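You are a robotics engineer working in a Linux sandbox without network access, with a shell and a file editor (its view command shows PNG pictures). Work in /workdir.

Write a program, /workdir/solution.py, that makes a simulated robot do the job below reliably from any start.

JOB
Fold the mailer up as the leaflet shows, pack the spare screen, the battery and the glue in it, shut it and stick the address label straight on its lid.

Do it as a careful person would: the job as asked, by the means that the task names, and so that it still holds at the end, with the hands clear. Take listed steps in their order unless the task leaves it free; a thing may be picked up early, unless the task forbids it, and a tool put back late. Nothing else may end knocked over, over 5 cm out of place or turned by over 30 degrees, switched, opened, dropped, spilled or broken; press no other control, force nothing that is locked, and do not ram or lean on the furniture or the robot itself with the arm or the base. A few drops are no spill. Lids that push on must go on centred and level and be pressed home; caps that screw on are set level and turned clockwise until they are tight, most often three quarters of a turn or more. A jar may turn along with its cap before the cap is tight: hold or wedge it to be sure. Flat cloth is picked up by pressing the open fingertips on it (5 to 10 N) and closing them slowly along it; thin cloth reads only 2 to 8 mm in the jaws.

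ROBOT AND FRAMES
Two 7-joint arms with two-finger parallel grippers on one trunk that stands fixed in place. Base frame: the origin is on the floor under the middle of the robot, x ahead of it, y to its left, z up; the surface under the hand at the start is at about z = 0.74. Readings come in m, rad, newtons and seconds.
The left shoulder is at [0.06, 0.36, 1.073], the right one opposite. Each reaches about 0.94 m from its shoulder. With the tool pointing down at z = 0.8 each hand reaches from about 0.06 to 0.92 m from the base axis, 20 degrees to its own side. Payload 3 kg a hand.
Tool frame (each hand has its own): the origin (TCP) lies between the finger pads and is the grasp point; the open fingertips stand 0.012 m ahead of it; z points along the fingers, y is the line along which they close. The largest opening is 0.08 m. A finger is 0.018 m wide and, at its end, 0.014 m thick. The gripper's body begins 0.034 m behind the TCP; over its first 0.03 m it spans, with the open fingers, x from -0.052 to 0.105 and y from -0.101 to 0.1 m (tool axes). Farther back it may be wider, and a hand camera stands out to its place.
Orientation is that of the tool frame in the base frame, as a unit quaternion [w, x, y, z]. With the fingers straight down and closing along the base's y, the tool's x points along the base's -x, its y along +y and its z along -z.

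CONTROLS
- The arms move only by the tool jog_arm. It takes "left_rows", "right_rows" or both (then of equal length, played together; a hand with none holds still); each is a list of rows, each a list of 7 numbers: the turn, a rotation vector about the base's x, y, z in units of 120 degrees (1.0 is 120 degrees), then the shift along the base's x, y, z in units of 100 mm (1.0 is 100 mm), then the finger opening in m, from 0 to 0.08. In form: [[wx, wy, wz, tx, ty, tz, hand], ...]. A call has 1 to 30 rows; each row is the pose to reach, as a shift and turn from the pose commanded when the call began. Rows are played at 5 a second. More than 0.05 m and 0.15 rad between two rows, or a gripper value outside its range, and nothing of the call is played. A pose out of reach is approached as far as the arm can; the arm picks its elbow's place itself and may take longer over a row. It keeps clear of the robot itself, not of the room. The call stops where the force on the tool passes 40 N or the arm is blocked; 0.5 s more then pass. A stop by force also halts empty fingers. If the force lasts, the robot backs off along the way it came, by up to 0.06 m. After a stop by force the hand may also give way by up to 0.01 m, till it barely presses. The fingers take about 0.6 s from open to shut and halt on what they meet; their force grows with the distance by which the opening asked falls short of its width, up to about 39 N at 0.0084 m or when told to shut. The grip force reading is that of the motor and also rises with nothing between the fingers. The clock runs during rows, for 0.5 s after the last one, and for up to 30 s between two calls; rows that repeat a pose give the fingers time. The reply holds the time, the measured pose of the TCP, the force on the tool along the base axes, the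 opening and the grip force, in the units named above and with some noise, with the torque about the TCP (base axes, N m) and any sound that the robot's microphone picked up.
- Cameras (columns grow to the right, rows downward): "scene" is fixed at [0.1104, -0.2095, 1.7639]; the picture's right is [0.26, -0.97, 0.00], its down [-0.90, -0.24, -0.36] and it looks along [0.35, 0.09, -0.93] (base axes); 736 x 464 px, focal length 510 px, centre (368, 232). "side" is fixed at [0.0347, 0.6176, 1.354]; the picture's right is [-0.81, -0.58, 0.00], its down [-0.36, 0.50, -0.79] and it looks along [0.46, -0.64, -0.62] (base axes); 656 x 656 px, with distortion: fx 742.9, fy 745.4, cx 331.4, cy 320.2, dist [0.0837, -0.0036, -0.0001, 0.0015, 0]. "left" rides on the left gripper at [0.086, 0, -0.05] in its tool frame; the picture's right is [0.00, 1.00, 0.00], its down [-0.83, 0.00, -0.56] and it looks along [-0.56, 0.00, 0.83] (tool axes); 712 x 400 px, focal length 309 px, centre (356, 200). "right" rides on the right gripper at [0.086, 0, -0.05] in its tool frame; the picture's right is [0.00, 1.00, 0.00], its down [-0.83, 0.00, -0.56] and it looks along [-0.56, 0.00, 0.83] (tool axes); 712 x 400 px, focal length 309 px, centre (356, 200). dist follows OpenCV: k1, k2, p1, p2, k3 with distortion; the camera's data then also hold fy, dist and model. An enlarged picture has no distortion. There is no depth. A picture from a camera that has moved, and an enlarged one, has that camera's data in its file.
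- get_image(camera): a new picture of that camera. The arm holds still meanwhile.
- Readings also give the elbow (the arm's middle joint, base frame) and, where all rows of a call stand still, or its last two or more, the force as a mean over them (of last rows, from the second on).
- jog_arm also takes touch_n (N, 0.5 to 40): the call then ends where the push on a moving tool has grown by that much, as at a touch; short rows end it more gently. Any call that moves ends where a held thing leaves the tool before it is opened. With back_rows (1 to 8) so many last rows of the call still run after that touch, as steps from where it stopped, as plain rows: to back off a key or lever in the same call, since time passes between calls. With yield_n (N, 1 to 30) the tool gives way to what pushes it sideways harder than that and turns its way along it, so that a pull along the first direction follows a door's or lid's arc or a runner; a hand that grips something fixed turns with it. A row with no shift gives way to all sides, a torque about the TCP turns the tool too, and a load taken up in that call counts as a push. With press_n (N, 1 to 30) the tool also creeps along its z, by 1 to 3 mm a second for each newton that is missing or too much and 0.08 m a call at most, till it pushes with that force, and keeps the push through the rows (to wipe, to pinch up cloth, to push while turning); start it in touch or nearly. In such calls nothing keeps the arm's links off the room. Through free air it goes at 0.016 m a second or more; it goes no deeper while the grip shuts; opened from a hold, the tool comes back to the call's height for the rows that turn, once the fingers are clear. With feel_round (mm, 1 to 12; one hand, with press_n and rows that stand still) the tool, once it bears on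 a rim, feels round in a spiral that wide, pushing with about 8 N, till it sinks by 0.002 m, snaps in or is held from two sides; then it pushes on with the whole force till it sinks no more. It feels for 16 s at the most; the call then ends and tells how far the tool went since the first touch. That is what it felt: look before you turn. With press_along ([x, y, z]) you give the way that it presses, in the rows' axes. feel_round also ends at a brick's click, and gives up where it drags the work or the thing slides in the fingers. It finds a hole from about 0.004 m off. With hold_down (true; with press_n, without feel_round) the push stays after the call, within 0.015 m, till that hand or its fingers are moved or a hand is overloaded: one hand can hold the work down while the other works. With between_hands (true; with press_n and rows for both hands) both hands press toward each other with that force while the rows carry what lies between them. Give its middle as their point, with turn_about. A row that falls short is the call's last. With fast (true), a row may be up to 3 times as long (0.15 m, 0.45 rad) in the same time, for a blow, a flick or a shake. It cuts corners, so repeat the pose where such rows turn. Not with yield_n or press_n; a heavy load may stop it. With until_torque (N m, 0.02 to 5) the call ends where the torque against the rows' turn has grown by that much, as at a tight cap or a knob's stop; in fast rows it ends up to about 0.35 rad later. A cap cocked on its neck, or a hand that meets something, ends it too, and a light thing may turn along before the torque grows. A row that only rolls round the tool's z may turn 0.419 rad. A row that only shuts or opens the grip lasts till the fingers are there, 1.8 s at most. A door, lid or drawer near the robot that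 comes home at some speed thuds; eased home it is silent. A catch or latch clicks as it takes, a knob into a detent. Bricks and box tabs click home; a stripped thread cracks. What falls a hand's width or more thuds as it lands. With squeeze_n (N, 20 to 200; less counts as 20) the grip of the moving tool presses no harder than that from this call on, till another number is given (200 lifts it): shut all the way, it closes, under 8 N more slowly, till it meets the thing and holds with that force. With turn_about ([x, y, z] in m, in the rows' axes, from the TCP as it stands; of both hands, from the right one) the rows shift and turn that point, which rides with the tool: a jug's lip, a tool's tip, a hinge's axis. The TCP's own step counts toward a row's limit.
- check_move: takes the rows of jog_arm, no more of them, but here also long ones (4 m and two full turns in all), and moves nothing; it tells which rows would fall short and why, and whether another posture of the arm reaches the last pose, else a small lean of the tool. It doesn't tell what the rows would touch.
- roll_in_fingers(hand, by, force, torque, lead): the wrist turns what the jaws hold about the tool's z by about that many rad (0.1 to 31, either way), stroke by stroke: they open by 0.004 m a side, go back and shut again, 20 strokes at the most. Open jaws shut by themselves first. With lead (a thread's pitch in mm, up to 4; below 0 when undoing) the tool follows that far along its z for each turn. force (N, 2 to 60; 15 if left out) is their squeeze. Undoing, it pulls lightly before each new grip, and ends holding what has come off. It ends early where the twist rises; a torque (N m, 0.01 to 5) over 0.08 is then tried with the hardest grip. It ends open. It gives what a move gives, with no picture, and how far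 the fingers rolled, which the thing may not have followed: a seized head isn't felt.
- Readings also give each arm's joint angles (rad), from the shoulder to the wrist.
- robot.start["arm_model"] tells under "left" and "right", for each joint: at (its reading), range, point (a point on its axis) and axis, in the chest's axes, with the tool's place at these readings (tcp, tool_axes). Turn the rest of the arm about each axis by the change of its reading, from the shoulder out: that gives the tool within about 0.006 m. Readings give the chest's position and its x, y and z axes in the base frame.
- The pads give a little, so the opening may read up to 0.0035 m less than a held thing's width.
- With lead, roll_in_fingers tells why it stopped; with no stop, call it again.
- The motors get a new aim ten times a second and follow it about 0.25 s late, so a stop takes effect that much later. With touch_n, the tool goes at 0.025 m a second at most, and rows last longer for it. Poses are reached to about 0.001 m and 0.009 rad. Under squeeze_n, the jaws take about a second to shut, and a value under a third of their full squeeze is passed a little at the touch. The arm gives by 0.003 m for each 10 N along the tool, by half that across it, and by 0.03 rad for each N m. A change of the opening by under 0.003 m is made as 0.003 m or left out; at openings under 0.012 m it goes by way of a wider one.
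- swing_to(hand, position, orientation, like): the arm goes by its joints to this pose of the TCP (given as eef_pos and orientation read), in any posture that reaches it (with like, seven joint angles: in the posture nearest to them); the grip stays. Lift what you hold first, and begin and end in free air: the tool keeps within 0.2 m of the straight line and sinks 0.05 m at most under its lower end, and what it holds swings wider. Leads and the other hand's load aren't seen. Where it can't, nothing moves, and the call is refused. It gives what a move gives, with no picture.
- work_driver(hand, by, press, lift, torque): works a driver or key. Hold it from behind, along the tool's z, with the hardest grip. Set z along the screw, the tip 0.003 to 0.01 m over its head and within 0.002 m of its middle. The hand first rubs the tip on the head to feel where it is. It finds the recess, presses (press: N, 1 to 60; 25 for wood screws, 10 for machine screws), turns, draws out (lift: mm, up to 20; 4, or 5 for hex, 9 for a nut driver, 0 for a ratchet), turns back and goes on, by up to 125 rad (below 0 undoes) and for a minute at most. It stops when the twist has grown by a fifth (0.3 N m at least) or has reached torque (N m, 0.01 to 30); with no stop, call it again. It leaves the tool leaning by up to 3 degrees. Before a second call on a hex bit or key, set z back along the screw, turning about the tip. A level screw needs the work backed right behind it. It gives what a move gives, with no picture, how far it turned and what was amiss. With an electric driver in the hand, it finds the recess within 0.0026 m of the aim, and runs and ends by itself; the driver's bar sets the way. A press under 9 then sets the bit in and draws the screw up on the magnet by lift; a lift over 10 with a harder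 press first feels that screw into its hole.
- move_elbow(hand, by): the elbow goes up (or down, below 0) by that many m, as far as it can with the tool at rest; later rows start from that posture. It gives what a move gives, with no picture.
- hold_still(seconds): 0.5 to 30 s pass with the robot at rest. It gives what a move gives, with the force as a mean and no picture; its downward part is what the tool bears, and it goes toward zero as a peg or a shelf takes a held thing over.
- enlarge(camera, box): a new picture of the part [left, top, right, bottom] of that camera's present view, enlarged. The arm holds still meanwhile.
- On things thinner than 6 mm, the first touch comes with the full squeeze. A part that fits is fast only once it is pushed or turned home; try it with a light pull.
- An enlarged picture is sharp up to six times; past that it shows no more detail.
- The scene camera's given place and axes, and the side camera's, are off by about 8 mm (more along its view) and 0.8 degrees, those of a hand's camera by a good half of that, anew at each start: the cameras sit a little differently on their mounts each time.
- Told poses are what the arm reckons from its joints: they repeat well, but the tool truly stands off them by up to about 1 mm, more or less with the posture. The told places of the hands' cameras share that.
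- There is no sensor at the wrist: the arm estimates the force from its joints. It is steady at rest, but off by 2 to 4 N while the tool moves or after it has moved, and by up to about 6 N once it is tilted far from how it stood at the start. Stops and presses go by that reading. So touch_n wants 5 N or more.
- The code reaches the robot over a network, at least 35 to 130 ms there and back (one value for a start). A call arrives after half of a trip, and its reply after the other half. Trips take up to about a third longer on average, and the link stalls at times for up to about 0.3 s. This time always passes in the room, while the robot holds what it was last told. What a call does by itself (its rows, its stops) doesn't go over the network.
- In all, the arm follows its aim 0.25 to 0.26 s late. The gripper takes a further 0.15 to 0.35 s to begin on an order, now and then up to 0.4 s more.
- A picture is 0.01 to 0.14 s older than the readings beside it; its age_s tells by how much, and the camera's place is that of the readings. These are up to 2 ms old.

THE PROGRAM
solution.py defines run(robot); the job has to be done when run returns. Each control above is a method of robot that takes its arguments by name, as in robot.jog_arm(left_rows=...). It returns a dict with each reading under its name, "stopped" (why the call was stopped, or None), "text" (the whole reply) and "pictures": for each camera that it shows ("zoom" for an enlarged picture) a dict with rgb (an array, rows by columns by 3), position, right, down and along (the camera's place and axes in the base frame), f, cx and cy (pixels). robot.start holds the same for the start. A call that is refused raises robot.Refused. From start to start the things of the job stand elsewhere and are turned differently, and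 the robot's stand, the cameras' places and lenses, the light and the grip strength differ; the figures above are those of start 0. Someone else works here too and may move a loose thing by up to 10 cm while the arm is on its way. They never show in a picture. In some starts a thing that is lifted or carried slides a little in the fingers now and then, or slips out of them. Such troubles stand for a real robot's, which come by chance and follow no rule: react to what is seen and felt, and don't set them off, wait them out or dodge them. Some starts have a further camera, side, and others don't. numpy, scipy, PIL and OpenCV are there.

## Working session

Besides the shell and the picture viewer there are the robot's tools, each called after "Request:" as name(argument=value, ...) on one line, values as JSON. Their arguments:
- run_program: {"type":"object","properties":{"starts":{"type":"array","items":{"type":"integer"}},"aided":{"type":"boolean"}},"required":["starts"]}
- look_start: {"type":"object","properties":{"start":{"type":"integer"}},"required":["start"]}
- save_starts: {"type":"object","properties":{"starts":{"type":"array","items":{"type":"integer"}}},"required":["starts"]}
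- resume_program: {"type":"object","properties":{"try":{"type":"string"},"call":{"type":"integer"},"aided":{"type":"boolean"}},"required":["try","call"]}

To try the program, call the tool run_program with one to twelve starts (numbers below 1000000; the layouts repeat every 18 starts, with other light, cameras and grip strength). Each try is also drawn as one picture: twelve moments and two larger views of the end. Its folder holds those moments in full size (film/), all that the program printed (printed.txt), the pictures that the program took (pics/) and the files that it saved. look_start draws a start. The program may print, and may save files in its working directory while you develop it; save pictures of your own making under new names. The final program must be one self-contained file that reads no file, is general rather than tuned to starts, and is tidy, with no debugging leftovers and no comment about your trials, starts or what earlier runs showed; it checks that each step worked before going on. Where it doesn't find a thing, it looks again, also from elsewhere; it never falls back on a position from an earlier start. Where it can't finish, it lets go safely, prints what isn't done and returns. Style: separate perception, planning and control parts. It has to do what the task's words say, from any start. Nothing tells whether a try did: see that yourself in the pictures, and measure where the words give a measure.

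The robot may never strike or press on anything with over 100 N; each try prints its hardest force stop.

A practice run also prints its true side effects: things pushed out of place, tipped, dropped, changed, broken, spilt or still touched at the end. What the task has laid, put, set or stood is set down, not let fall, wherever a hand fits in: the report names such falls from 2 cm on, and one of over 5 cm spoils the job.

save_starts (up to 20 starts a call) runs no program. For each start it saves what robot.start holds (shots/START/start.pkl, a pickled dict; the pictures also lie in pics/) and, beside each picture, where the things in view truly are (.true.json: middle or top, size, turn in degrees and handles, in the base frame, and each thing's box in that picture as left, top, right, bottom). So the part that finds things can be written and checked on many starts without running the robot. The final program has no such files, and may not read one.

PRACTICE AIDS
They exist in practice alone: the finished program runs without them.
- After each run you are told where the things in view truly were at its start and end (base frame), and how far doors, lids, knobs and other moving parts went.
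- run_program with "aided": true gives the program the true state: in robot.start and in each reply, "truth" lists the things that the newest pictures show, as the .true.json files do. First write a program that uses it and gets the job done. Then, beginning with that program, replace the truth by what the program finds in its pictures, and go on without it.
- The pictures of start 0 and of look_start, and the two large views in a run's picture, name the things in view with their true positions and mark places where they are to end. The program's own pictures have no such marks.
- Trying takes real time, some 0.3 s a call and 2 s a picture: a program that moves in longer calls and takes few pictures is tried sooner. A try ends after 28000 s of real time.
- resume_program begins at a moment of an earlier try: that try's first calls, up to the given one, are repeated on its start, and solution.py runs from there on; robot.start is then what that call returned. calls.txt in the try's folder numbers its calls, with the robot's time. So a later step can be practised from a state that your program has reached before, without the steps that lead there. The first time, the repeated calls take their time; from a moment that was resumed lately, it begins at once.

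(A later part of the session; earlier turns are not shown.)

```bash
cd /workdir; cat src/d2_poses.py src/e_rig.py
```

```text
# ======================================================================================================
# Planning: the poses of the hands
# ======================================================================================================

FINGER = 13.3


def survey_pose(hand, shift=0.0):
    return WORLD.pose(vec(380 + shift, 0, 450) + (300 + shift) * OUTWARD[hand], lean(EX, 10), -EX, 80)


def look_pose(hand, middle):
    """High beside the mailer, with the camera looking in at it."""
    middle = np.clip(middle, (400, -80, 0), (600, 170, 0))
    return WORLD.pose(middle + 175 * OUTWARD[hand] + 300 * EZ, EZ, OUTWARD[hand], 80)


def jaw(frame, point, tilt, opening, out=EX, camera=-EY, inner=False, forward=0):
    """Jaws that close along `out` and lean that way. The point is the tip of the outer finger's pad, or with
    `inner` that of the inner finger's back."""
    nod = turn(EX, forward)
    across = nod @ (out * cos(tilt) - EZ * sin(tilt))
    distance = -opening / 2 - FINGER if inner else opening / 2
    return frame.pose(vec(*point) - across * distance, nod @ lean(out, tilt), nod @ camera, opening)


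def nose(frame, point, out, tilt=0):
    """Both fingertips side by side, with their inner edges at the point."""
    across = out * cos(tilt) - EZ * sin(tilt)
    return frame.pose(vec(*point) + 8.5 * across, lean(out, tilt), across, 60)


def fingertip(frame, point, up, camera, opening, along, ahead):
    """A hand with a given spot of its tips at the point: `ahead` toward the camera and `along` the jaws."""
    up = unit(up)
    camera = unit(camera - up * (up @ camera))
    return frame.pose(vec(*point) - camera * ahead - np.cross(up, camera) * along, up, camera, opening)


class EndWalls:
    """The front wall is worked by the right hand; the tuck flap, and the back wall by way of it, by the left."""

    def __init__(self, mailer):
        self.mailer, self.frame = mailer, mailer.frame.side('left')

    def front(self, y, z, tilt=2.5):
        return jaw(self.frame, (22, y, z), tilt, 80, -EY, EX)

    def back(self, y, z, tilt=2.5):
        return jaw(self.frame, (0, y, z), tilt, 80, EY, -EX)

    def front_stop(self, y, z):
        return nose(self.frame, (0, y, z), -EY)

    def back_stop(self, y, z):
        return nose(self.frame, (0, y, z), EY)

    def hold(self, z):
        return Side(self.mailer, 'left').hold_flat(z)

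    @staticmethod
    def level(z):
        """The lean that keeps the idle finger just over the card while the working one is at height z."""
        return max(-10, np.degrees(np.arcsin((3.5 - z) / (80 if z < 3.5 else 93))))

    def front_lift(self, angle, squeeze):
        z = 0.5 + (64 - squeeze) * sin(angle)
        return self.front(-46 - (67 - squeeze) * cos(angle), z, self.level(z))

    def tuck_lift(self, angle, squeeze):
        z = 0.5 + (59 - squeeze) * sin(angle)
        return self.back(205.5 + (62 - squeeze) * cos(angle), z - 3.5, self.level(z))

    def front_fold(self, angle):
        tilt = np.interp(angle, (30, 80), (30, 20))
        edge, slope = BLANK.but({'front': angle}).spot('front', 0, -113, 0), max(angle, 90 - tilt)
        return self.front(edge[1] + 11 * cos(slope), max(6, edge[2] - 11 * sin(slope)), tilt)

    def back_fold(self, angle):
        give = np.clip(0.8 * angle, 0, 8)
        angles = {'back': angle, 'lid': give, 'tuck': self.mailer['tuck'] + 0.35 * give}
        edge, slope = BLANK.but(angles).spot('tuck', 0, 267.5, 0), max(sum(angles.values()), 68)
        return nose(self.frame, (0, edge[1] - 12 * cos(slope), max(8, edge[2] - 12 * sin(slope))), EY, 22)

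    def wall_push(self, wall, angle, radius=55):
        """On the outer face of the front or back wall."""
        out, tilt = (EY, 22) if wall == 'back' else (-EY, 28)
        return nose(self.frame, BLANK.but({wall: angle}).spot(wall, *(49 + radius) * out), out, tilt)


class Side:
    """The poses in which a hand works on its own side of the mailer. x leads outward on that side."""
    # Ways of the fingers: x and z, then the lean and the opening, then y or the lean toward the robot.
    BACK_EAR_SWEEP = ((140, 45, 30), (125, 35, 30), (112, 26, 31), (100, 21, 33), (86, 19, 35), (73, 21, 37), (65, 25, 38))
    SCOOP_FROM_TABLE = ((225, 12, 19, 0, -3), (219, 24, 27, 0, -3), (209, 39, 35, 0, -5), (194, 52, 42, 0, -8))
    SCOOP_OVER = ((178, 64, 45, 0), (157, 76, 45, 25), (132, 86, 45, 50))
    WALL_UP = ((148, 43, 45, 50), (122, 44, 45, 50), (105, 46, 45, 50), (91, 48, 45, 48))
    LINING_DOWN = ((91, 47, 30, 43, 3), (90.5, 48, 15, 39, 6), (90.3, 50, 3, 36, 8))
    # The wing's angle, and the place of the fingertips along the lid's x and z.
    WING_STROKE = np.array([(-15, 117, -31.4), (0, 117, -19.4), (10, 119.3, -7.9), (20, 119, 3), (30, 116.9, 12.4),
                            (50, 110.1, 25.9), (70, 97.2, 36.7), (90, 82.7, 41.5), (110, 65.8, 40), (130, 53.8, 34.2),
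                            (150, 45.5, 26.9), (160, 41.7, 21.6)])

    def __init__(self, mailer, hand):
        self.mailer, self.frame = mailer, mailer.frame.side(hand)

    def shift(self, pose, *by):
        return self.frame.shift(pose, *by)

    def hold_flat(self, z):
        """Over the lining of a side wall that still lies flat."""
        return nose(self.frame, (178, 0, z + 17 * sin(15)), EX, 15)

    def front_ear(self, angle):
        shape = BLANK.but({'front': self.mailer['front'], 'right front ear': angle})
        point = shape.spot('right front ear', 121, -49 - np.interp(angle, (15, 55, 120), (19, 25, 33)), 0)
        return fingertip(self.frame, point, vec(0.4, -0.33, 1), -EY, 0, -FINGER, np.interp(angle, (80, 100), (-8.5, 8.5)))

    def back_ear(self, angle):
        point = BLANK.but({'back': self.mailer['back'], 'right back ear': angle}).spot('right back ear', 121, 64, 0)
        return fingertip(self.frame, point, lean(EX, 30), EX, 80, 40, -8.5)

    def back_ear_sweep(self, *point):
        return fingertip(self.frame, point, vec(0.4, -0.55, 1), -EY, 0, -FINGER, 0)

    def at_end(self, x, z, tilt=4, opening=54):
        """The outer finger's pad at the tab on the end of the lining."""
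        return jaw(self.frame, (x, -3, z), tilt, opening)

    def lining_lift(self, angle, squeeze):
        return self.at_end(156.5 + (66.5 - squeeze) * cos(angle), (66.5 - squeeze) * sin(angle) - 1)

    def scoop(self, x, z, tilt, opening, y=-12):
        return jaw(self.frame, (x, y, z), tilt, opening, inner=True)

    def claw(self, x, z, tilt, opening, forward=0):
        """The outer finger stands the wall up while the inner one turns the lining down."""
        return jaw(self.frame, (x, -12, z), tilt, opening, forward=forward)

    def front_push(self, x, y, z):
        return self.frame.pose((x, y - 40 - FINGER, z), lean(EX, 38), EX, 80)

    def back_push(self, x, y, z):
        return self.frame.pose((x, y + FINGER, z), lean(EX, 35), EX, 0)

    def half_turned(self, x, y, z, opening):
        return self.frame.pose((x, y, z), lean(EX, 25), heading(-45), opening)

    def wall_grip(self, z, opening):
        return self.frame.pose((85, -20, z), vec(0, -0.2, 1), -EY, opening)

    def tuck_grip(self, lid, tuck, opening, lift=0):
        shape = BLANK.but({'back': 90, 'lid': lid, 'tuck': tuck})
        up = shape.placed()['tuck'][0] @ heading(52)
        return self.frame.pose(shape.spot('tuck', 40, 243.5 + lift, CARD / 2), up, EX, opening)

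    def wing_push(self, angle):
        shape = BLANK.but({'back': 90, 'lid': self.mailer['lid']})
        axes = shape.placed()['lid'][0]
        x, z = (np.interp(angle, self.WING_STROKE[:, 0], self.WING_STROKE[:, k]) for k in (1, 2))
        return self.frame.pose(shape.spot('lid', x, 171, z), axes @ lean(EX, 62), axes @ lean(-EX, 28), 0)

    def rim_hold(self, depth):
        return self.frame.pose(vec(90, 0, 68) - lean(EX, 42) * depth, lean(EX, 42), EX, 60)

    def label_pin(self, z):
        return fingertip(self.frame, (0, 30, z), vec(0.6, 0.35, 1), EY, 0, -FINGER, 8.5)


def lid_push(frame, y, z):
    return frame.pose((-5, y, z), EZ, -EX, 50)


def lid_swing(frame, lid, tuck, back=0):
    """The front finger's back on the tuck flap: it swings the lid over and keeps the flap turned in."""
    point = BLANK.but({'back': 90, 'lid': lid, 'tuck': tuck}).spot('tuck', 0, 251.5 - FINGER * (lid + tuck >= 90), -back)
    return lid_push(frame, point[1] + 25 + FINGER * (lid + tuck < 90), point[2])


def front_grip(frame, angle, opening, lift=0):
    """Astride the standing front wall."""
    up = vec(0, -cos(angle), sin(angle))
    return frame.pose(vec(25, -49, 1.5) + up * (40 + lift), up, EX, opening)


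def item_grip(item, way, offset=0, pitch=0, lift=0, opening=80):
    """Across an item, 7 mm deep, with the camera toward one of its ends and the fingers `offset` that way."""
    height = item.parts['body'].height
    return item.frame.pose((way * offset, 0, height - 7 + lift), lean(EX * way, pitch), EX * way, opening)


# The items are stacked in this order. They are held near one end and tilted, for the hand to stay clear of the walls.
Stowage = namedtuple('Stowage', 'floor roll pitch offset')
STOWAGE = {'spare screen': Stowage(3, 0, 22, 54), 'battery': Stowage(19, 3, 12, 30), 'glue': Stowage(35, 5, 0, 0)}


def stow_pose(frame, name, opening, lift=0):
    floor, roll, pitch, offset = STOWAGE[name]
    axes, half = turn(EX, roll) @ turn(EY, pitch), vec(*ITEM_SIZES[name]) / 2
    middle = vec(0, 0, floor + 0.5 + lift + abs(axes[2]) @ half)
    return frame.pose(middle + axes @ vec(-offset, 0, half[2] - 7), axes[:, 2], -axes[:, 0], opening)


def label_grip(frame, y, z, opening):
    return frame.pose((0, y, z), vec(0, -cos(35), sin(35)), EX, opening)


# ======================================================================================================
# Control: the arms
# ======================================================================================================

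class Rig:
    """Moves the hands through poses and takes pictures."""
    TIP_AHEAD = 12.0
    MAX_ROWS = 30

    def __init__(self, robot):
        self.robot = robot
        self.reply = robot.hold_still(seconds=0.5)
        self.aim = {hand: self.measured(hand) for hand in HANDS}

    def measured(self, hand):
        w, x, y, z = self.reply[hand + '_orientation']
        axes = Rotation.from_quat([x, y, z, w]).as_matrix()
        tcp = (np.array(self.reply[hand + '_eef_pos']) - TABLE_TOP) * 1000
        return Pose(tcp + self.TIP_AHEAD * axes[:, 2], axes, np.clip(self.reply[hand + '_opening'] * 1000, 0, 80))

    def force(self, hand):
        return np.array(self.reply[hand + '_contact_force'])

    def joints(self, hand):
        return list(self.reply[hand + '_joint angles'])

    def tcp(self, pose):
        return pose.tip - self.TIP_AHEAD * pose.axes[:, 2]

    def rows(self, hand, path):
        start = self.aim[hand]
        return [[*map(float, turn_between(start.axes, pose.axes) / 120),
                 *map(float, (self.tcp(pose) - self.tcp(start)) / 100), float(pose.opening) / 1000] for pose in path]

    def sampled(self, hand, poses, step):
        """The way through the poses, cut into pieces that are short enough for one row each."""
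        path, last = [], self.aim[hand]
        for pose in poses:
            spin = turn_between(last.axes, pose.axes)
            count = max(1, int(np.ceil(max(norm(pose.tip - last.tip) / step, norm(spin) / 7.5) - 1e-9)))
            path += [Pose(last.tip + (pose.tip - last.tip) * k / count, turn(spin, k / count) @ last.axes, pose.opening)
                     for k in range(1, count + 1)]
            last = pose
        return path

    def move(self, step=40, **named):
        """Takes a list of poses for either hand or both, and options of jog_arm. Tells whether a click was heard."""
        paths = {hand: self.sampled(hand, named.pop(hand), step) for hand in HANDS if hand in named}
        count = max(map(len, paths.values()))
        paths = {hand: path + path[-1:] * (count - len(path)) for hand, path in paths.items()}
        clicked, interruptions = False, 0
        while any(paths.values()):
            rows = {hand + '_rows': self.rows(hand, path[:self.MAX_ROWS]) for hand, path in paths.items()}
            self.reply = self.robot.jog_arm(**rows, **named)
            clicked |= 'click' in self.reply['text']
            stopped = self.reply['stopped'] or ('out of reach' in self.reply['text'] and 'out of reach')
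            if stopped:
                paths = self.after_stop(paths, stopped)
                interruptions += 1
                if 'touch_n' in named:
                    break
                if 'left the tool' not in stopped or interruptions > 4:
                    raise Trouble('a move was stopped: ' + stopped)
                continue
            for hand, path in paths.items():
                self.aim[hand] = path[:self.MAX_ROWS][-1]
                paths[hand] = path[self.MAX_ROWS:]
        return clicked

    def after_stop(self, paths, stopped):
        """Takes the aims from where the hands stand and returns what is left of the paths."""
        for hand in paths:
            self.aim[hand] = self.measured(hand)
        done = min(range(min(self.MAX_ROWS, *map(len, paths.values()))),
                   key=lambda i: sum(norm(path[i].tip - self.aim[hand].tip) for hand, path in paths.items()))
        return {hand: path[done:] for hand, path in paths.items()}

    def go(self, hand, *poses, **options):
        return self.move(**{hand: list(poses)}, **options)

    def wait(self, seconds):
        self.reply = self.robot.hold_still(seconds=seconds)

    def picture(self, camera):
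        return self.robot.get_image(camera=camera)['pictures'][camera]
```

```bash
cd /workdir; cat src/f_job.py
```

```text
# ======================================================================================================
# Control: the job
# ======================================================================================================

CREASE_TIME = 15


class Job:
    def __init__(self, robot):
        self.rig = Rig(robot)
        self.cameras = {hand: Camera() for hand in HANDS}
        self.mailer = self.label = self.table = self.crosswise = self.square = None
        self.items, self.views, self.unsure = {}, [], []

    # ---- Looking

    def view(self, hand):
        return View(self.rig.picture(hand), self.cameras[hand], self.rig.measured(hand))

    def look_from(self, poses):
        """Brings the hands straight up, then to the poses, and takes a picture with each."""
        rig = self.rig
        rig.move(**{hand: [rig.aim[hand].moved(EZ * max(0, min(pose.tip[2], 260) - rig.aim[hand].tip[2])), pose]
                    for hand, pose in poses.items()})
        return [self.view(hand) for hand in poses]

    def look(self):
        """Finds the mailer again, with the angles of the creases that have been worked since the last look."""
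        middle = self.mailer.frame.point((0, 40, 0))
        for shift in ((0, 0, 0), (-50, 0, 60), (50, 0, 60)):
            self.views = self.look_from({hand: look_pose(hand, middle).moved(vec(*shift)) for hand in HANDS})
            mailer, share = track(self.mailer, self.views, self.unsure)
            if share > 0.3:
                self.mailer, self.unsure = mailer, []
                return
        raise Trouble('the mailer is not to be seen')

    def expect(self, name, angle, low, high):
        """Notes how a crease should stand after the step at hand, and the span in which it is to be looked for."""
        self.expect_one_of([{name: angle}] + [{name: other} for other in range(low, high + 1, 5)])

    def expect_one_of(self, options):
        self.mailer = self.mailer.but(options[0])
        self.unsure.append(options)

    def survey(self):
        """Finds everything, and learns from the blank how the cameras sit on the hands."""
        views = []
        for shift in (0, 80, -60):
            views += self.look_from({hand: survey_pose(hand, shift) for hand in HANDS})
            blank = find_blank(views)
            if blank is None:
                continue
            views += self.look_from({hand: look_pose(hand, blank.frame.point((0, 40, 0))) for hand in HANDS})
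            self.mailer, share = refine(blank, views, dict(x=20, y=20, yaw=5), cameras=list(self.cameras.values()))
            self.items = {name: find_item(name, views) for name in ITEM_SIZES}
            self.label = find_label(views)
            if share > 0.6 and None not in (self.label, *self.items.values()):
                self.table = Table(views, [self.mailer, *self.items.values()], Thing(FEEDER, self.label))
                self.crosswise, self.square = work_places(self.table)
                return
        raise Trouble('not all of the things are to be seen')

    # ---- Making room

    def make_room(self):
        """Sets aside the items that lie where the blank or the hands will go."""
        busy = [self.crosswise, self.square]
        for start, place in ((self.mailer, self.crosswise), (self.mailer.but(self.crosswise), self.square)):
            shape = start if place is self.crosswise else Thing(area((-230, 230, -70, 110)), start)
            busy += [shape.but(dict(x=frame.origin[0], y=frame.origin[1], yaw=frame.yaw))
                     for frame in plan_route(shape, place, self.table)]
        chart = self.table.distance_from(busy)
        for _ in range(8):
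            in_the_way = [name for name, item in self.items.items() if self.table.read(chart, item.outline()) < 12]
            if not in_the_way:
                return
            name = max(in_the_way, key=lambda name: self.items[name]['y'])
            others = [item for other, item in self.items.items() if other != name]
            self.set_aside(name, plan_parking(self.items[name], others, busy, self.table))
        raise Trouble('the items could not be moved out of the way')

    def set_aside(self, name, place):
        rig = self.rig
        way, pitch = self.take(name, 0)
        if way is None:
            return
        ways = [(place.frame.axes[:, 0] * w) @ unit(vec(-0.3, 1, 0)) for w in (1, -1)]
        way = 1 if ways[0] > ways[1] else -1
        rig.go('left', item_grip(place, way, 0, pitch, 30, 0))
        rig.go('left', item_grip(place, way, 0, pitch, 1, 0), step=8)
        rig.go('left', item_grip(place, way, 0, pitch, 1, 80))
        rig.go('left', item_grip(place, way, 0, pitch, 150, 80))
        self.items[name] = find_item(name, [self.view('left')], place.frame.origin) or place

    def take(self, name, offset):
        rig, item = self.rig, self.items[name]
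        way = 1 if item.frame.axes[:, 0] @ unit(vec(-0.3, 1, 0)) > 0 else -1
        pitch = max((0, 15, -15, 28, -28), key=lambda p: min(10, reach_margin('left', item_grip(item, way, offset, p))))
        rig.go('left', item_grip(item, way, offset, pitch, 150))
        seen = find_item(name, [self.view('left')], item.frame.origin)
        item = self.items[name] = seen.but({'yaw': item['yaw'] + wrap(seen['yaw'] - item['yaw'], 180)})
        rig.go('left', item_grip(item, way, offset, pitch, 60), item_grip(item, way, offset, pitch))
        rig.go('left', item_grip(item, way, offset, pitch, 0, 0), squeeze_n=20)
        rig.go('left', item_grip(item, way, offset, pitch, 30, 0))
        return way, pitch

    # ---- Moving the mailer

    def bring_to(self, place, tolerance=25):
        for _ in range(7):
            if offset_from(self.mailer, place) < tolerance:
                return
            route = plan_route(self.mailer, place, self.table)
            frame = self.carry_by_wall(route) if self.mailer['front'] > 50 else self.carry_by_corners(route)
            self.mailer = self.mailer.but(dict(x=frame.origin[0], y=frame.origin[1], yaw=frame.yaw))
            self.look()
        raise Trouble('the mailer could not be brought to its place')

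    def carry_by_corners(self, route):
        grip, count = plan_corner_grip(route, self.table)

        def both(frames, *levels, step=40):
            self.rig.move(step=step, **{hand: [corner_pose(frame, *grip[hand], *level) for frame in frames for level in levels]
                                        for hand in HANDS})

        both(route[:1], (120, 8), (12, 8))
        both(route[:1], (1.7, 7), (1.7, 0.7), step=4)
        both(route[:count], (1.7, 0.7), step=16)
        both(route[count - 1:count], (2, 4), (20, 6), (100, 6))
        return route[count - 1]

    def carry_by_wall(self, route):
        rig, angle = self.rig, np.clip(self.mailer['front'], 70, 88)
        rig.go('right', front_grip(route[0], angle, 40, 130), front_grip(route[0], angle, 40))
        rig.go('right', front_grip(route[0], angle, 0), squeeze_n=20)
        rig.go('right', *[front_grip(frame, angle, 0) for frame in route], step=16)
        rig.go('right', front_grip(route[-1], angle, 40))
        rig.go('right', front_grip(route[-1], angle, 40, 130))
        return route[-1]

    # ---- Front and back walls

    def crease_front(self):
        """Lifts the front wall off the table by friction, pushing on its edge against the other hand."""
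        rig, plan = self.rig, EndWalls(self.mailer)
        rig.move(left=[plan.back_stop(270, 130), plan.back_stop(270, 6)],
                 right=[plan.front(-125, 130, 20), plan.front(-121, 8)])
        rig.go('left', plan.back_stop(270, -4), step=3)
        rig.go('right', plan.front(-117.5, 0.7), plan.front(-101, 0.7), step=3)
        self.expect('front', 15, 0, 60)
        rig.go('right', *[plan.front_lift(*at) for at in ((4, 12), (8, 12), (13, 12), (18, 11), (24, 10), (30, 10),
                                                          (37, 10), (44, 10), (50, 10))])
        rig.go('right', *[plan.front_lift(*at) for at in ((45, 2), (33, -3), (20, -6))], plan.front(-125, 20, 10), step=20)
        rig.move(left=[plan.back_stop(275, 40)], right=[plan.front(-128, 60, 10)])

    def crease_tuck(self):
        rig, plan = self.rig, EndWalls(self.mailer)
        rig.move(left=[plan.back(285, 130, 15), plan.back(275, 8)],
                 right=[plan.front_stop(-125, 130), plan.front_stop(-116, 6)])
        rig.go('right', plan.front_stop(-111, 4))
        rig.go('left', plan.back(270, 0.5), plan.back(264, 0), plan.back(253, -3), step=3)
        self.expect('tuck', 15, 0, 60)
        self.expect('front', self.mailer['front'], 0, 60)
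        rig.go('left', *[plan.tuck_lift(*at) for at in ((4, 14), (8, 14), (13, 14), (18, 13), (24, 12), (30, 11),
                                                        (37, 10), (44, 9))])
        rig.go('left', *[plan.tuck_lift(*at) for at in ((42, 2), (33, -3), (20, -6))], plan.back(280, 20, 10), step=20)
        rig.move(left=[plan.back(280, 60, 10)], right=[plan.front_stop(-125, 40)])

    def raise_front(self):
        """Stands the front wall part way up, low enough for the lid to pass over it."""
        rig, plan = self.rig, EndWalls(self.mailer)
        start = self.mailer['front'] - 3
        rig.move(left=[plan.hold(150), plan.hold(8)], right=[plan.front(-125, 130, 30), plan.front(-120, 8, 30)])
        rig.go('left', plan.hold(-5), step=3)
        self.expect('front', 62, 0, 90)
        rig.go('right', *map(plan.front_fold, np.linspace(start, 112, 16)), step=20)
        rig.wait(8)
        rig.go('right', *map(plan.front_fold, range(105, 45, -7)))
        rig.move(left=[plan.hold(60)], right=[rig.aim['right'].moved(60 * EZ)])

    def press_wall_down(self, hand, wall):
        """Card springs back by two fifths, so a wall that is to stand upright is pressed nearly flat."""
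        plan = EndWalls(self.mailer)
        self.expect(wall, 97, 50, 110)
        self.expect_one_of([{f'{side} {wall} ear': -angle for side in HANDS} for angle in (38, 20, 0)])
        for angle, seconds in ((150, 3), (158, 3), (166, 12)):
            self.rig.go(hand, plan.wall_push(wall, angle), step=2)
            self.rig.wait(seconds)

    def fold_back(self):
        """Swings the back wall over with the lid as the lever, then slides down the lid to press on the wall."""
        rig, plan = self.rig, EndWalls(self.mailer)
        start = self.mailer['back'] - 2
        outside = plan.back_fold(start).moved(plan.frame.axes @ vec(0, 15, 0))
        rig.move(left=[outside.moved(100 * EZ), outside], right=[plan.hold(150), plan.hold(8)])
        rig.go('right', plan.hold(-5), step=3)
        self.expect('back', 97, 0, 110)
        self.expect('lid', 3, -10, 20)
        rig.go('left', *map(plan.back_fold, np.linspace(start, 118, 22)))
        rig.go('left', *[plan.wall_push('back', 128, radius) for radius in (150, 100, 55)], step=15)
        self.press_wall_down('left', 'back')
        rig.go('left', *[plan.wall_push('back', *at) for at in ((145,), (120,), (118, 100), (116, 150))],
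               *map(plan.back_fold, (110, 95, 80)), step=20)
        rig.move(left=[plan.back_fold(80).moved(plan.frame.axes @ vec(0, 60, 40))], right=[plan.hold(60)])

    def fold_front(self):
        rig, plan = self.rig, EndWalls(self.mailer)
        start = min(self.mailer['front'], 80) - 12
        outside = plan.wall_push('front', start)
        rig.move(left=[plan.hold(260), plan.hold(8)], right=[outside.moved(100 * EZ), outside])
        rig.go('left', plan.hold(-5), step=3)
        rig.go('right', *[plan.wall_push('front', angle) for angle in np.linspace(start, 135, 14)])
        self.press_wall_down('right', 'front')
        rig.go('right', *[plan.wall_push('front', angle) for angle in range(155, 70, -10)])
        rig.move(left=[plan.hold(60)], right=[rig.aim['right'].moved(60 * EZ)])

    # ---- Ears

    def hold_down(self, hand):
        plan = Side(self.mailer, hand)
        self.rig.go(hand, plan.hold_flat(110), plan.hold_flat(8))
        self.rig.go(hand, plan.hold_flat(-4), step=3)

    def fold_front_ear(self, hand):
        rig, plan = self.rig, Side(self.mailer, hand)
        self.hold_down(OTHER[hand])
        start = min(self.mailer[hand + ' front ear'], 20) - 20
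        rig.go(hand, plan.shift(plan.front_ear(start), 0, -20, 90), plan.front_ear(start))
        self.expect(hand + ' front ear', 77, -40, 95)
        rig.go(hand, *map(plan.front_ear, np.linspace(start, 132, 14)), step=12)
        rig.wait(CREASE_TIME)
        rig.go(hand, *map(plan.front_ear, (120, 100, 80, 60)), plan.shift(plan.front_ear(60), 40, 0, 40), step=20)

    def fold_back_ear(self, hand):
        """The wing leaves little room, so the ear is first bent half way and then swept in from the front."""
        rig, plan = self.rig, Side(self.mailer, hand)
        self.hold_down(OTHER[hand])
        start = min(self.mailer[hand + ' back ear'], 10) - 15
        behind = plan.back_ear(start)
        rig.go(hand, plan.shift(behind, 70, 0, 130), plan.shift(behind, 55, 0, 45), plan.shift(behind, 30, 0, 3), behind)
        self.expect(hand + ' back ear', 74, -40, 95)
        rig.go(hand, *map(plan.back_ear, np.linspace(start, 64, 12)), step=12)
        rig.wait(12)
        sweep = [plan.back_ear_sweep(*point) for point in plan.BACK_EAR_SWEEP]
        rig.go(hand, *map(plan.back_ear, (50, 35, 20)), plan.shift(plan.back_ear(20), 40, 0, 20), step=20)
        rig.go(hand, plan.back_ear_sweep(175, 45, 45), sweep[0])
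        rig.go(hand, *sweep[1:], step=12)
        rig.wait(CREASE_TIME)
        rig.go(hand, *sweep[-2:1:-1], plan.back_ear_sweep(150, 20, 60), plan.back_ear_sweep(190, 10, 120), step=20)

    # ---- Side walls

    def both(self, poses, **options):
        """Moves both hands alike, each on its own side."""
        self.rig.move(**{hand: poses(Side(self.mailer, hand)) for hand in HANDS}, **options)

    def crease_linings(self):
        """Lifts both linings off the table by friction, between the two hands."""
        self.both(lambda plan: [plan.at_end(235, 120), plan.at_end(233, 8)])
        self.both(lambda plan: [plan.at_end(228, 0.6), plan.at_end(224, 0.3), plan.at_end(217.5, -1)], step=3)
        for hand in HANDS:
            self.expect(hand + ' lining', 20, 0, 50)
        self.both(lambda plan: [plan.lining_lift(angle, 6) for angle in (3, 7, 11, 16, 21, 26, 31, 36, 41, 46, 51)])
        self.both(lambda plan: [plan.lining_lift(45, 0), plan.lining_lift(35, -3), plan.lining_lift(20, -7),
                                plan.at_end(245, 30, 10, 22)], step=20)

    def raise_sides(self, hands):
        """Gets under the linings, curls them over and stands the walls up."""
        plans = {hand: Side(self.mailer, hand) for hand in hands}
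        approach, lift = {}, {}
        for hand, plan in plans.items():
            flat = self.mailer[hand + ' wall'] < 25
            way = plan.SCOOP_FROM_TABLE if flat else ((190, 75, 42, 0),)
            above = [(245, 130, 19, 0, -3), (245, 50, 19, 0, -3)] if flat else [(205, 130, 25, 0)]
            approach[hand] = [plan.scoop(*at) for at in (*above, way[0])]
            lift[hand] = [plan.scoop(*at) for at in way + plan.SCOOP_OVER] + [plan.claw(*at) for at in plan.WALL_UP]
        self.rig.move(**approach)
        for hand in hands:
            self.expect_one_of([side_angles(hand, *angles) for angles in SIDE_STATES])
        self.rig.move(**lift, step=12)

    def press_lining_home(self, hand):
        """Pinches the doubled wall and presses on its rim with the palm, till the tab clicks into the floor."""
        rig, plan = self.rig, Side(self.mailer, hand)
        clicked = rig.go(hand, plan.claw(90.3, 40, 0, 24, 8), plan.claw(90.1, 31, 0, 9.3, 8), step=8)
        rig.wait(0.5)
        for z in (22, 16, 13):
            if not clicked:
                clicked = rig.go(hand, plan.claw(90.1, z, 0, 9.3, 8), step=4)
        rig.go(hand, plan.claw(90.1, 28, 0, 9.3, 8), plan.claw(100, 30, 0, 30, 8), plan.claw(100, 60, 0, 50, 8))

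    def lock_sides(self):
        """One hand after the other rolls its lining down, while the other hand backs the mailer up."""
        rig = self.rig
        plans = {hand: Side(self.mailer, hand) for hand in HANDS}
        self.raise_sides(HANDS)
        for hand in ('right', 'left'):
            plan, other = plans[hand], plans[OTHER[hand]]
            rig.go(OTHER[hand], *[other.claw(100, 60, 30, 50, 4)] * (hand == 'left'), other.claw(91, 50, 55, 50), step=12)
            rig.go(hand, *[plan.claw(*at) for at in (plan.WALL_UP[-1], *plan.LINING_DOWN)], step=8)
            self.press_lining_home(hand)
        rig.move(left=[plans['left'].claw(100, 110, 0, 30, 8)], right=[other.claw(120, 70, 50, 50), other.claw(200, 120, 20, 50)])

    # ---- Lid

    def hold_wall(self, hand):
        plan = Side(self.mailer, hand)
        self.rig.go(hand, plan.shift(plan.wall_grip(200, 30), 60, -20, 0), plan.wall_grip(120, 30), plan.wall_grip(45, 30))
        self.rig.go(hand, plan.wall_grip(45, 0), squeeze_n=20)

    def release_wall(self, hand):
        plan = Side(self.mailer, hand)
        self.rig.go(hand, plan.wall_grip(45, 30))
        self.rig.go(hand, plan.wall_grip(120, 30))

    def fold_tuck(self):
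        """Bends the lid back out of the way, and the tuck flap forward against it."""
        rig, plan = self.rig, Side(self.mailer, 'left')
        lid, tuck = self.mailer['lid'], self.mailer['tuck']
        self.hold_wall('right')
        rig.go('left', plan.tuck_grip(lid, tuck, 60, 70), plan.tuck_grip(lid, tuck, 60))
        rig.go('left', plan.tuck_grip(lid, tuck, 0), squeeze_n=200)
        self.expect_one_of([{'lid': -angle, 'tuck': max(angle - 3, tuck)} for angle in (64, *range(0, 81, 5))])
        rig.go('left', *[plan.tuck_grip(angle, max(tuck, -angle), 0) for angle in np.linspace(lid, -105, 25)])
        rig.wait(CREASE_TIME)
        rig.go('left', *[plan.tuck_grip(-angle, angle, 0) for angle in range(100, 64, -5)])
        rig.go('left', plan.tuck_grip(-65, 65, 60))
        rig.go('left', plan.tuck_grip(-65, 65, 60, 70))
        self.release_wall('right')

    def fold_wing(self, hand):
        rig, plan = self.rig, Side(self.mailer, hand)
        self.hold_wall(OTHER[hand])
        under = plan.wing_push(-15)
        rig.go(hand, plan.shift(under, 50, -10, 100), plan.shift(under, 40, 0, 0), under)
        self.expect(hand + ' wing', 92, 0, 110)
        rig.go(hand, *map(plan.wing_push, range(0, 161, 8)))
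        rig.wait(CREASE_TIME)
        rig.go(hand, *map(plan.wing_push, range(150, 59, -10)), plan.shift(plan.wing_push(60), 60, 0, 60))
        self.release_wall(OTHER[hand])

    def shut_lid(self):
        rig, frame, right = self.rig, self.mailer.frame, Side(self.mailer, 'right')
        rig.go('right', right.rim_hold(-70), right.rim_hold(-10))
        rig.go('right', right.rim_hold(6), step=3)
        behind = lid_swing(frame, self.mailer['lid'], self.mailer['tuck'], 20)
        rig.go('left', frame.shift(behind, -150, 0, 80), frame.shift(behind, 0, 0, 50), behind)
        self.expect_one_of([{'lid': 91, 'tuck': 88}] + [{'lid': angle, 'tuck': 70} for angle in range(-60, 90, 10)])
        lids, tucks = (self.mailer['lid'] * 0 - 63, -45, -20, 0, 25, 45, 53, 60), (61, 80, 90, 95, 105, 115, 118, 115)
        angles = np.concatenate([np.linspace(a, b, 5)[1:] for a, b in zip(lids, lids[1:])])
        rig.go('left', *[lid_swing(frame, angle, np.interp(angle, lids, tucks)) for angle in angles], step=12)
        rig.go('left', *[lid_push(frame, *at) for at in ((-15, 85), (-18, 76), (-20, 70), (-20, 66))], step=6)
        rig.wait(CREASE_TIME)
        rig.move(left=[lid_push(frame, -20, 120)], right=[right.rim_hold(-70)])

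    # ---- Packing

    def pack(self, name):
        rig, frame = self.rig, self.mailer.frame
        self.take(name, STOWAGE[name].offset)
        opening = ITEM_SIZES[name][1] + 3

        def over(x, z, opening):
            return frame.pose((x, 0, z), EZ, -EX, opening)

        rig.go('left', rig.aim['left'].moved(40 * EZ), over(-260, 125, 0), over(-STOWAGE[name].offset, 125, 0),
               stow_pose(frame, name, 0, 20))
        rig.go('left', stow_pose(frame, name, 0), step=6)
        rig.go('left', stow_pose(frame, name, opening))
        rig.wait(0.5)
        rig.go('left', stow_pose(frame, name, opening, 30), over(0, 135, 80))
        self.view('left')
        rig.go('left', over(-220, 135, 80))

    # ---- Label

    def stick_label(self):
        rig, feeder, frame, left = self.rig, self.label.frame, self.mailer.frame, Side(self.mailer, 'left')
        rig.go('right', *[label_grip(feeder, *at, 24) for at in ((-80, 200), (-60, 90), (-31, 79.5))])
        rig.go('right', label_grip(feeder, -31, 79.5, 0), squeeze_n=200)
        rig.wait(0.5)
        rig.go('right', *[label_grip(feeder, *at, 0) for at in ((-30, 85), (-26, 100), (-18, 120), (-15, 140), (-25, 170))], step=5)
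        self.view('right')
        rig.go('right', label_grip(frame, -13, 170, 0), label_grip(frame, -13, 125, 0))
        rig.go('right', *[label_grip(frame, *at, 0) for at in ((-14, 112), (-23, 98), (-29, 80))], step=3)
        rig.go('left', left.shift(left.label_pin(150), 80, 0, 0), left.label_pin(85))
        rig.go('left', left.label_pin(62), step=3)
        rig.go('right', label_grip(frame, -26.7, 83.3, 8), step=3)
        rig.wait(0.5)
        rig.go('right', label_grip(frame, -50, 83, 8), step=3)
        rig.go('right', label_grip(frame, -70, 100, 8), label_grip(frame, -70, 170, 8))
        rig.go('left', left.label_pin(90), left.shift(left.label_pin(150), 150, 0, 0))

    # ---- The whole

    def achieve(self, what, place, done, action, *details, tries=3):
        """Repeats an action till a look shows that it has worked."""
        for _ in range(tries):
            if done():
                return
            self.bring_to(place)
            action(*details)
            self.look()
        if not done():
            raise Trouble(what)

    def folded(self, least, *names):
        return lambda: all(self.mailer[name] > least for name in names)

    def run(self):
        self.survey()
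        self.make_room()
        self.look()
        self.fold()
        self.finish()

    def fold(self):
        if self.mailer['back'] < 60:
            self.bring_to(self.crosswise, 12)
        self.achieve('front', self.crosswise, self.folded(9, 'front'), self.crease_front)
        self.achieve('tuck', self.crosswise, self.folded(9, 'tuck'), self.crease_tuck)
        self.achieve('front up', self.crosswise, self.folded(45, 'front'), self.raise_front)
        self.achieve('back up', self.crosswise, self.folded(90, 'back'), self.fold_back)
        self.achieve('front up', self.crosswise, self.folded(90, 'front'), self.fold_front)
        self.bring_to(self.square, 12)
        for hand in HANDS:
            self.achieve('ear', self.square, self.folded(45, hand + ' front ear'), self.fold_front_ear, hand)
            self.achieve('ear', self.square, self.folded(45, hand + ' back ear'), self.fold_back_ear, hand)
        self.achieve('linings', self.square, self.folded(10, 'left lining', 'right lining'), self.crease_linings)
        self.achieve('sides', self.square, self.folded(80, 'left wall', 'right wall'), self.lock_sides)
        self.achieve('tuck', self.square, self.folded(45, 'tuck'), self.fold_tuck)
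        for hand in HANDS:
            self.achieve('wing', self.square, self.folded(75, hand + ' wing'), self.fold_wing, hand)

    def finish(self):
        for name in STOWAGE:
            self.pack(name)
        self.look()
        self.achieve('lid', self.square, self.folded(85, 'lid'), self.shut_lid)
        self.stick_label()
        self.look()


def run(robot):
    Job(robot).run()
```

```bash
cd /workdir; cat src/c_perception.py
```

```text
# ======================================================================================================
# Perception
# ======================================================================================================

def chroma(rgb):
    """How red against blue, how green against both and how bright each pixel is, in logarithms."""
    red, green, blue = np.log(cv2.GaussianBlur(rgb.astype(np.float32), (0, 0), 0.8) + 4).transpose(2, 0, 1)
    return np.dstack([red - blue, green - (red + blue) / 2, green])


def sample(image, pixels):
    flat = pixels.reshape(-1, pixels.shape[-2], 2).astype(np.float32)
    return cv2.remap(image.astype(np.float32), flat, None, cv2.INTER_LINEAR).reshape(pixels.shape[:-1])


def fill_hull(canvas, pixels):
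    return cv2.fillConvexPoly(canvas, cv2.convexHull(np.round(pixels * 8).astype(np.int32)), 1, shift=3)


class Camera:
    """What is learnt of a camera: how it is turned and shifted on its mount, and how it shows the table."""

    def __init__(self):
        self.mount = np.zeros(6)
        self.table_colour = None


class View:
    """A hand's picture, with its pixels sorted by colour. Colours are judged against that of the table."""

    def __init__(self, picture, camera, hand):
        self.camera, self.rgb = camera, picture['rgb']
        self.position = (np.array(picture['position']) - TABLE_TOP) * 1000
        self.axes = np.c_[picture['right'], picture['down'], picture['along']]
        self.focal, self.centre = picture['f'], vec(picture['cx'], picture['cy']) - 0.5
        colour = chroma(self.rgb)
        if camera.table_colour is None:
            camera.table_colour = self.commonest_colour(colour)
        red, green, bright = (colour - camera.table_colour).transpose(2, 0, 1)
        table = (red > -0.17) & (red < 0.13 + 0.3 * np.minimum(bright, 0)) & (abs(green) < 0.05)
        masks = {'table': table,
                 'card': (red > 0.5) & (red < 1.05) & (green > 0.015) & (bright > -1.2),
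                 'orange': (red > 0.8) & (green < 0.015),
                 'blue': red < -0.19,
                 'white': (abs(red - 0.3) < 0.17) & (bright > 0.2),
                 'dark': (red > -0.1) & (red < 0.45) & (bright < -0.35) & ~table}
        self.clear = self.cover(fingers(hand)) == 0
        self.masks = {name: mask & self.clear for name, mask in masks.items()}
        self.warmth = self.rgb[..., 0] - np.exp(camera.table_colour[0]) * self.rgb[..., 2]
        self.evidence = cv2.resize(self.masks['card'].astype(np.float32) - self.masks['table'], None, fx=0.5, fy=0.5,
                                   interpolation=cv2.INTER_AREA)

    def contrast(self, colour):
        """A level that falls at the edge of a thing of that colour, and what lies inside and outside that edge."""
        masks = self.masks
        if colour == 'paper':
            return self.rgb[..., 2], masks['white'], ~masks['white'] & self.clear
        inside = masks['card'] if colour == 'card' else ~masks['table'] & ~masks['card'] & self.clear
        return self.warmth * (-1 if colour == 'blue' else 1), inside, masks['table']

    def commonest_colour(self, colour):
        grid = np.array(list(itertools.product(np.arange(400, 750, 8), np.arange(-550, 550, 8), [0])))
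        pixels = np.round(self.project(grid)).astype(int)
        pixels = pixels[self.within(pixels)]
        seen = colour[pixels[:, 1], pixels[:, 0]]
        counts, bins = np.histogram(seen[:, 0], np.arange(-1.2, 0.1, 0.04))
        peak = bins[np.convolve(counts, [1, 2, 3, 2, 1], 'same').argmax()] + 0.02
        return np.median(seen[abs(seen[:, 0] - peak) < 0.15], axis=0)

    def project(self, points):
        mount = self.camera.mount
        local = ((points - self.position) @ self.axes - mount[3:]) @ turn(mount[:3])
        return self.centre + self.focal * local[..., :2] / np.maximum(local[..., 2:], 10)

    def within(self, pixels, margin=0):
        return ((pixels >= margin) & (pixels <= vec(*self.rgb.shape[1::-1]) - 1 - margin)).all(axis=-1)

    def cover(self, solids, scale=1.0):
        """The pixels that convex solids cover."""
        canvas = np.zeros([int(n * scale) for n in self.rgb.shape[:2]], np.uint8)
        for corners in solids:
            fill_hull(canvas, (self.project(corners) + 0.5) * scale - 0.5)
        return canvas


class TopView:
    """The views laid over one another, as seen from straight above on a level plane."""
    CELL = 3.0
    CORNER = vec(100, -850)
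    SHAPE = (320, 570)

    def __init__(self, views, height=0.0):
        self.points = np.dstack([*(np.indices(self.SHAPE) * self.CELL + self.CORNER[:, None, None]),
                                 np.full(self.SHAPE, height)])
        self.views = [(view, view.project(self.points)) for view in views]

    def seen(self, colour):
        """1 where any view shows that colour."""
        return np.max([sample(view.masks[colour], pixels) for view, pixels in self.views], axis=0)

    def cells(self, points):
        return (np.asarray(points)[..., :2] - self.CORNER) / self.CELL

    def draw(self, thing, canvas, cells):
        for corners in thing.solids():
            fill_hull(canvas, cells(corners)[:, ::-1])
        return canvas

    def match(self, parts, inside, around, yaws, allowed=None):
        """The place at which a shape covers the most of `inside` and has the most of `around` round it."""
        reach = max(norm(corner) for part in parts.values() for corner in part.corners)
        half = int(reach / self.CELL) + 7
        best = (-np.inf, None)
        for yaw in yaws:
            shape = self.draw(Thing(parts, dict(x=0, y=0, yaw=yaw)), np.zeros((2 * half + 1,) * 2, np.uint8),
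                              lambda points: points[:, :2] / self.CELL + half)
            distance = ndimage.distance_transform_edt(1 - shape)
            ring = (distance > 1.5) & (distance < 5)
            score = sum(cv2.filter2D(image, -1, (kernel / kernel.sum()).astype(np.float32), borderType=0)
                        for image, kernel in ((inside, shape), (around, ring))) / 2
            if allowed is not None:
                score[~allowed] = -np.inf
            cell = np.unravel_index(score.argmax(), score.shape)
            if score[cell] > best[0]:
                best = (score[cell], Thing(parts, dict(zip(('x', 'y', 'yaw'), (*self.points[cell][:2], yaw)))))
        return best


class Edges:
    """Points on the outline of a thing in a view, and where the picture has its edge near each of them."""

    def __init__(self, thing, view, colour, reach):
        self.view = view
        places = thing.placed()
        names = np.concatenate([[name] * len(part.edge) for name, part in thing.parts.items()] * 2)
        local = np.vstack([part.edge for part in thing.parts.values()] * 2)
        rise = np.concatenate([[part.height] * len(part.edge) for part in thing.parts.values()] * 2)[:, None] * EZ
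        tangent = np.vstack([part.tangent * way for way in (1, -1) for part in thing.parts.values()])
        self.names = names
        low, high, ahead = (self.pixels(places, points) for points in (local, local + rise, local + tangent))
        normal = (ahead - low) @ np.array([[0, -1], [1, 0]])
        normal /= np.linalg.norm(normal, axis=1, keepdims=True) + 1e-9
        upper = ((high - low) * normal).sum(axis=1, keepdims=True) > 0
        local, pixels = local + rise * upper, np.where(upper, high, low)
        covered = sample(view.cover(thing.solids(), 2.0), (self.across(pixels, normal, vec(1.3, 2.5, 4)) + 0.25) * 2)
        keep = (covered.max(axis=1) < 0.4) & view.within(pixels, 4)
        self.expected = int(keep.sum())
        offset, found = self.search(pixels[keep], normal[keep], colour, reach) if self.expected else ([], [])
        keep = np.flatnonzero(keep)[found]
        self.names, self.local, self.normal = names[keep], local[keep], normal[keep]
        self.target = pixels[keep] + normal[keep] * np.array(offset)[found, None]

    def pixels(self, places, local):
        points = np.zeros_like(local)
        for name, (axes, origin) in places.items():
            mine = self.names == name
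            points[mine] = local[mine] @ axes.T + origin
        return self.view.project(points)

    @staticmethod
    def across(pixels, normal, offsets):
        return pixels[:, None] + normal[:, None] * offsets[:, None]

    def search(self, pixels, normal, colour, reach):
        """Finds, along each normal, the step from the thing's colour to that of its ground."""
        offsets = np.arange(-reach - 3, reach + 3.1, 0.5)
        line = self.across(pixels, normal, offsets)
        level, inner, outer = (sample(image, line) for image in self.view.contrast(colour))
        fall = (level[:, 4:-8] - level[:, 8:-4]) * (inner[:, :-12] + inner[:, 3:-9] > 0.9) * (outer[:, 12:] > 0.5)
        best = (fall / (1 + (offsets[6:-6] / reach) ** 2)).argmax(axis=1)
        rows = np.arange(len(best))
        window = level[rows[:, None], best[:, None] + np.arange(13)]
        slope = np.maximum(window[:, :-1] - window[:, 1:], 0) ** 2 + 1e-9
        offset = offsets[best] + 0.25 + 0.5 * (slope @ np.arange(12)) / slope.sum(axis=1)
        return offset, fall[rows, best] > 4

    def misfit(self, places):
        return ((self.pixels(places, self.local) - self.target) * self.normal).sum(axis=1)


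def refine(thing, views, doubt, colour='card', cameras=(), reaches=(10, 6, 3, 3)):
    """Fits the outline of a thing to the views.

    doubt names the unknowns of the thing and tells how far off each may be. The mounts of the given cameras
    are fitted along with them. Returns the thing and the share of its outline that the pictures bear out.
    """
    keys = list(doubt)
    spread = vec(*doubt.values(), *[0.4, 0.4, 0.4, 4, 4, 4] * len(cameras))
    prior = vec(*[thing[key] for key in keys], *[0] * (6 * len(cameras)))
    values = np.concatenate([prior[:len(keys)], *[camera.mount for camera in cameras]])

    def apply(values):
        for camera, mount in zip(cameras, values[len(keys):].reshape(-1, 6)):
            camera.mount = mount.copy()
        return thing.but(dict(zip(keys, values)))

    def misfit(values):
        places = apply(values).placed()
        return np.concatenate([found.misfit(places) for found in edges])

    for reach in reaches:
        edges = [Edges(apply(values), view, colour, reach) for view in views]
        error = misfit(values)
        slopes = np.array([(misfit(values + step) - error) / 0.01 for step in np.eye(len(values)) * 0.01]).T
        change = np.zeros(len(values))
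        for _ in range(6):
            weights = 1 / (1 + ((error + slopes @ change) / (reach / 5)) ** 2) / (reach / 3) ** 2
            change = np.linalg.solve((slopes.T * weights) @ slopes + np.diag(spread ** -2),
                                     (prior - values) / spread ** 2 - (slopes.T * weights) @ error)
        values = values + change
    share = (abs(misfit(values)) < 1.5).sum() / max(1, sum(found.expected for found in edges))
    return apply(values), share


def find_blank(views):
    top = TopView(views, CARD)
    card, table = top.seen('card'), top.seen('table')
    score, blank = top.match(PANELS, card - table, table - card, range(-180, 180, 4))
    return blank if score > 0.6 else None


def track(mailer, views, choices):
    """Finds the mailer again. Each of the choices lists the ways in which some of its creases may now stand."""
    unsure = {name for options in choices for option in options for name in option}

    def merit(guess):
        solids = guess.solids()
        return (sum((view.cover(solids, 0.5) * view.evidence).sum() for view in views)
                - 0.2 * sum(abs(guess[name] - mailer[name]) for name in unsure))

    best = mailer
    for steps in ((32, 16, 8, 4), (8, 4)):
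        for step in steps:
            while True:
                near = max([best] + [best.but({key: best[key] + way * step * scale}) for way in (1, -1)
                                     for key, scale in (('x', 1), ('y', 1), ('yaw', 0.4))], key=merit)
                if near is best:
                    break
                best = near
        for options in choices:
            best = max([best, *map(best.but, options)], key=merit)
    doubt = {name: 4 if name in unsure else 1.5 for name, part in PANELS.items()
             if part.parent and (name in unsure or abs(best[name]) > 3)}
    return refine(best, views, dict(doubt, x=10, y=10, yaw=3), reaches=(8, 5, 3, 3))


def find_item(name, views, near=None):
    """Finds one of the things to be packed, anywhere on the table or within 150 mm of a place."""
    length, width, height = ITEM_SIZES[name]
    colour, top = ITEM_COLOURS[name], TopView(views, height)
    own, table = top.seen(colour), top.seen('table')
    allowed = None if near is None else np.linalg.norm(top.points[..., :2] - near[:2], axis=2) < 150
    other = np.maximum(top.seen('card'), table * (1 - own / 2))
    score, item = top.match(block(length, width, height), own - other, other - own, range(0, 180, 6), allowed)
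    if score < 0.4:
        return None
    return refine(item, views, dict(x=6, y=6, yaw=5), colour, reaches=(6, 4, 3))[0]


def find_label(views):
    """Finds the label on its feeder. Its free end points along the -y of its frame."""
    top = TopView(views, FEEDER_HEIGHT)
    white, dark, table = top.seen('white'), top.seen('dark'), top.seen('table')
    allowed = ndimage.uniform_filter(table, 80) > 0.4
    score, label = top.match(LABEL, white - table, dark - white, range(0, 180, 6), allowed)
    if score < 0.4:
        return None

    def darkness_behind(guess):
        points = guess.frame.point([(x, y, 0) for x in range(-45, 46, 9) for y in range(52, 90, 6)])
        return sample(dark - table, top.cells(points)[None, :, ::-1]).mean()

    label = max((label.but({'z': FEEDER_HEIGHT, 'yaw': label['yaw'] - half}) for half in (0, 180)), key=darkness_behind)
    return refine(label, views, dict(x=6, y=6, yaw=5), 'paper', reaches=(6, 4, 3))[0]


class Table:
    """The front and left edges of the table, and the fixed things that stand on it."""

    def __init__(self, views, loose, feeder):
        self.top = top = TopView(views)
        covered = self.distance_from(loose) < 15
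        bare = ndimage.binary_opening(top.seen('table') > 0.5, iterations=2)
        patches, _ = ndimage.label(bare | covered)
        bare &= patches == np.bincount(patches[patches > 0]).argmax()
        x, y = top.points[..., 0], top.points[..., 1]
        front = self.edge(x, y, bare & (abs(y) < 450), covered)
        left = self.edge(-y.T[::-1], x.T[::-1], (bare & (front > 20) & (front < 350)).T[::-1], covered.T[::-1])
        self.inward = np.minimum(front, left[::-1].T)
        blocked = ndimage.binary_opening((self.inward > 15) & ~bare & ~covered, iterations=4)
        self.free = self.signed_distance(blocked | (self.distance_from([feeder]) < 0))

    @staticmethod
    def edge(depth, along, bare, covered):
        """How far each cell lies behind the line at which the bare table begins, going down the columns."""
        columns = np.flatnonzero(bare.any(axis=0))
        first = bare[:, columns].argmax(axis=0)
        plain = ~covered[np.maximum(first - 3, 0), columns]
        cells = first[plain], columns[plain]
        slope, offset = stats.siegelslopes(depth[cells], along[cells])
        return depth - offset - slope * along

    def signed_distance(self, mask):
        return (ndimage.distance_transform_edt(~mask) - ndimage.distance_transform_edt(mask)) * self.top.CELL

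    def distance_from(self, things):
        """A chart of the distance from the things."""
        canvas = np.zeros(self.top.SHAPE, np.uint8)
        for thing in things:
            self.top.draw(thing, canvas, self.top.cells)
        return self.signed_distance(canvas > 0)

    def read(self, chart, points):
        return ndimage.map_coordinates(chart, self.top.cells(points).T, order=1, mode='nearest').min()

    def room(self, points):
        """The least distance of the points from a fixed thing."""
        return self.read(self.free, points)

    def support(self, points):
        """The least distance by which the points lie inside the table's edge."""
        return self.read(self.inward, points)
```

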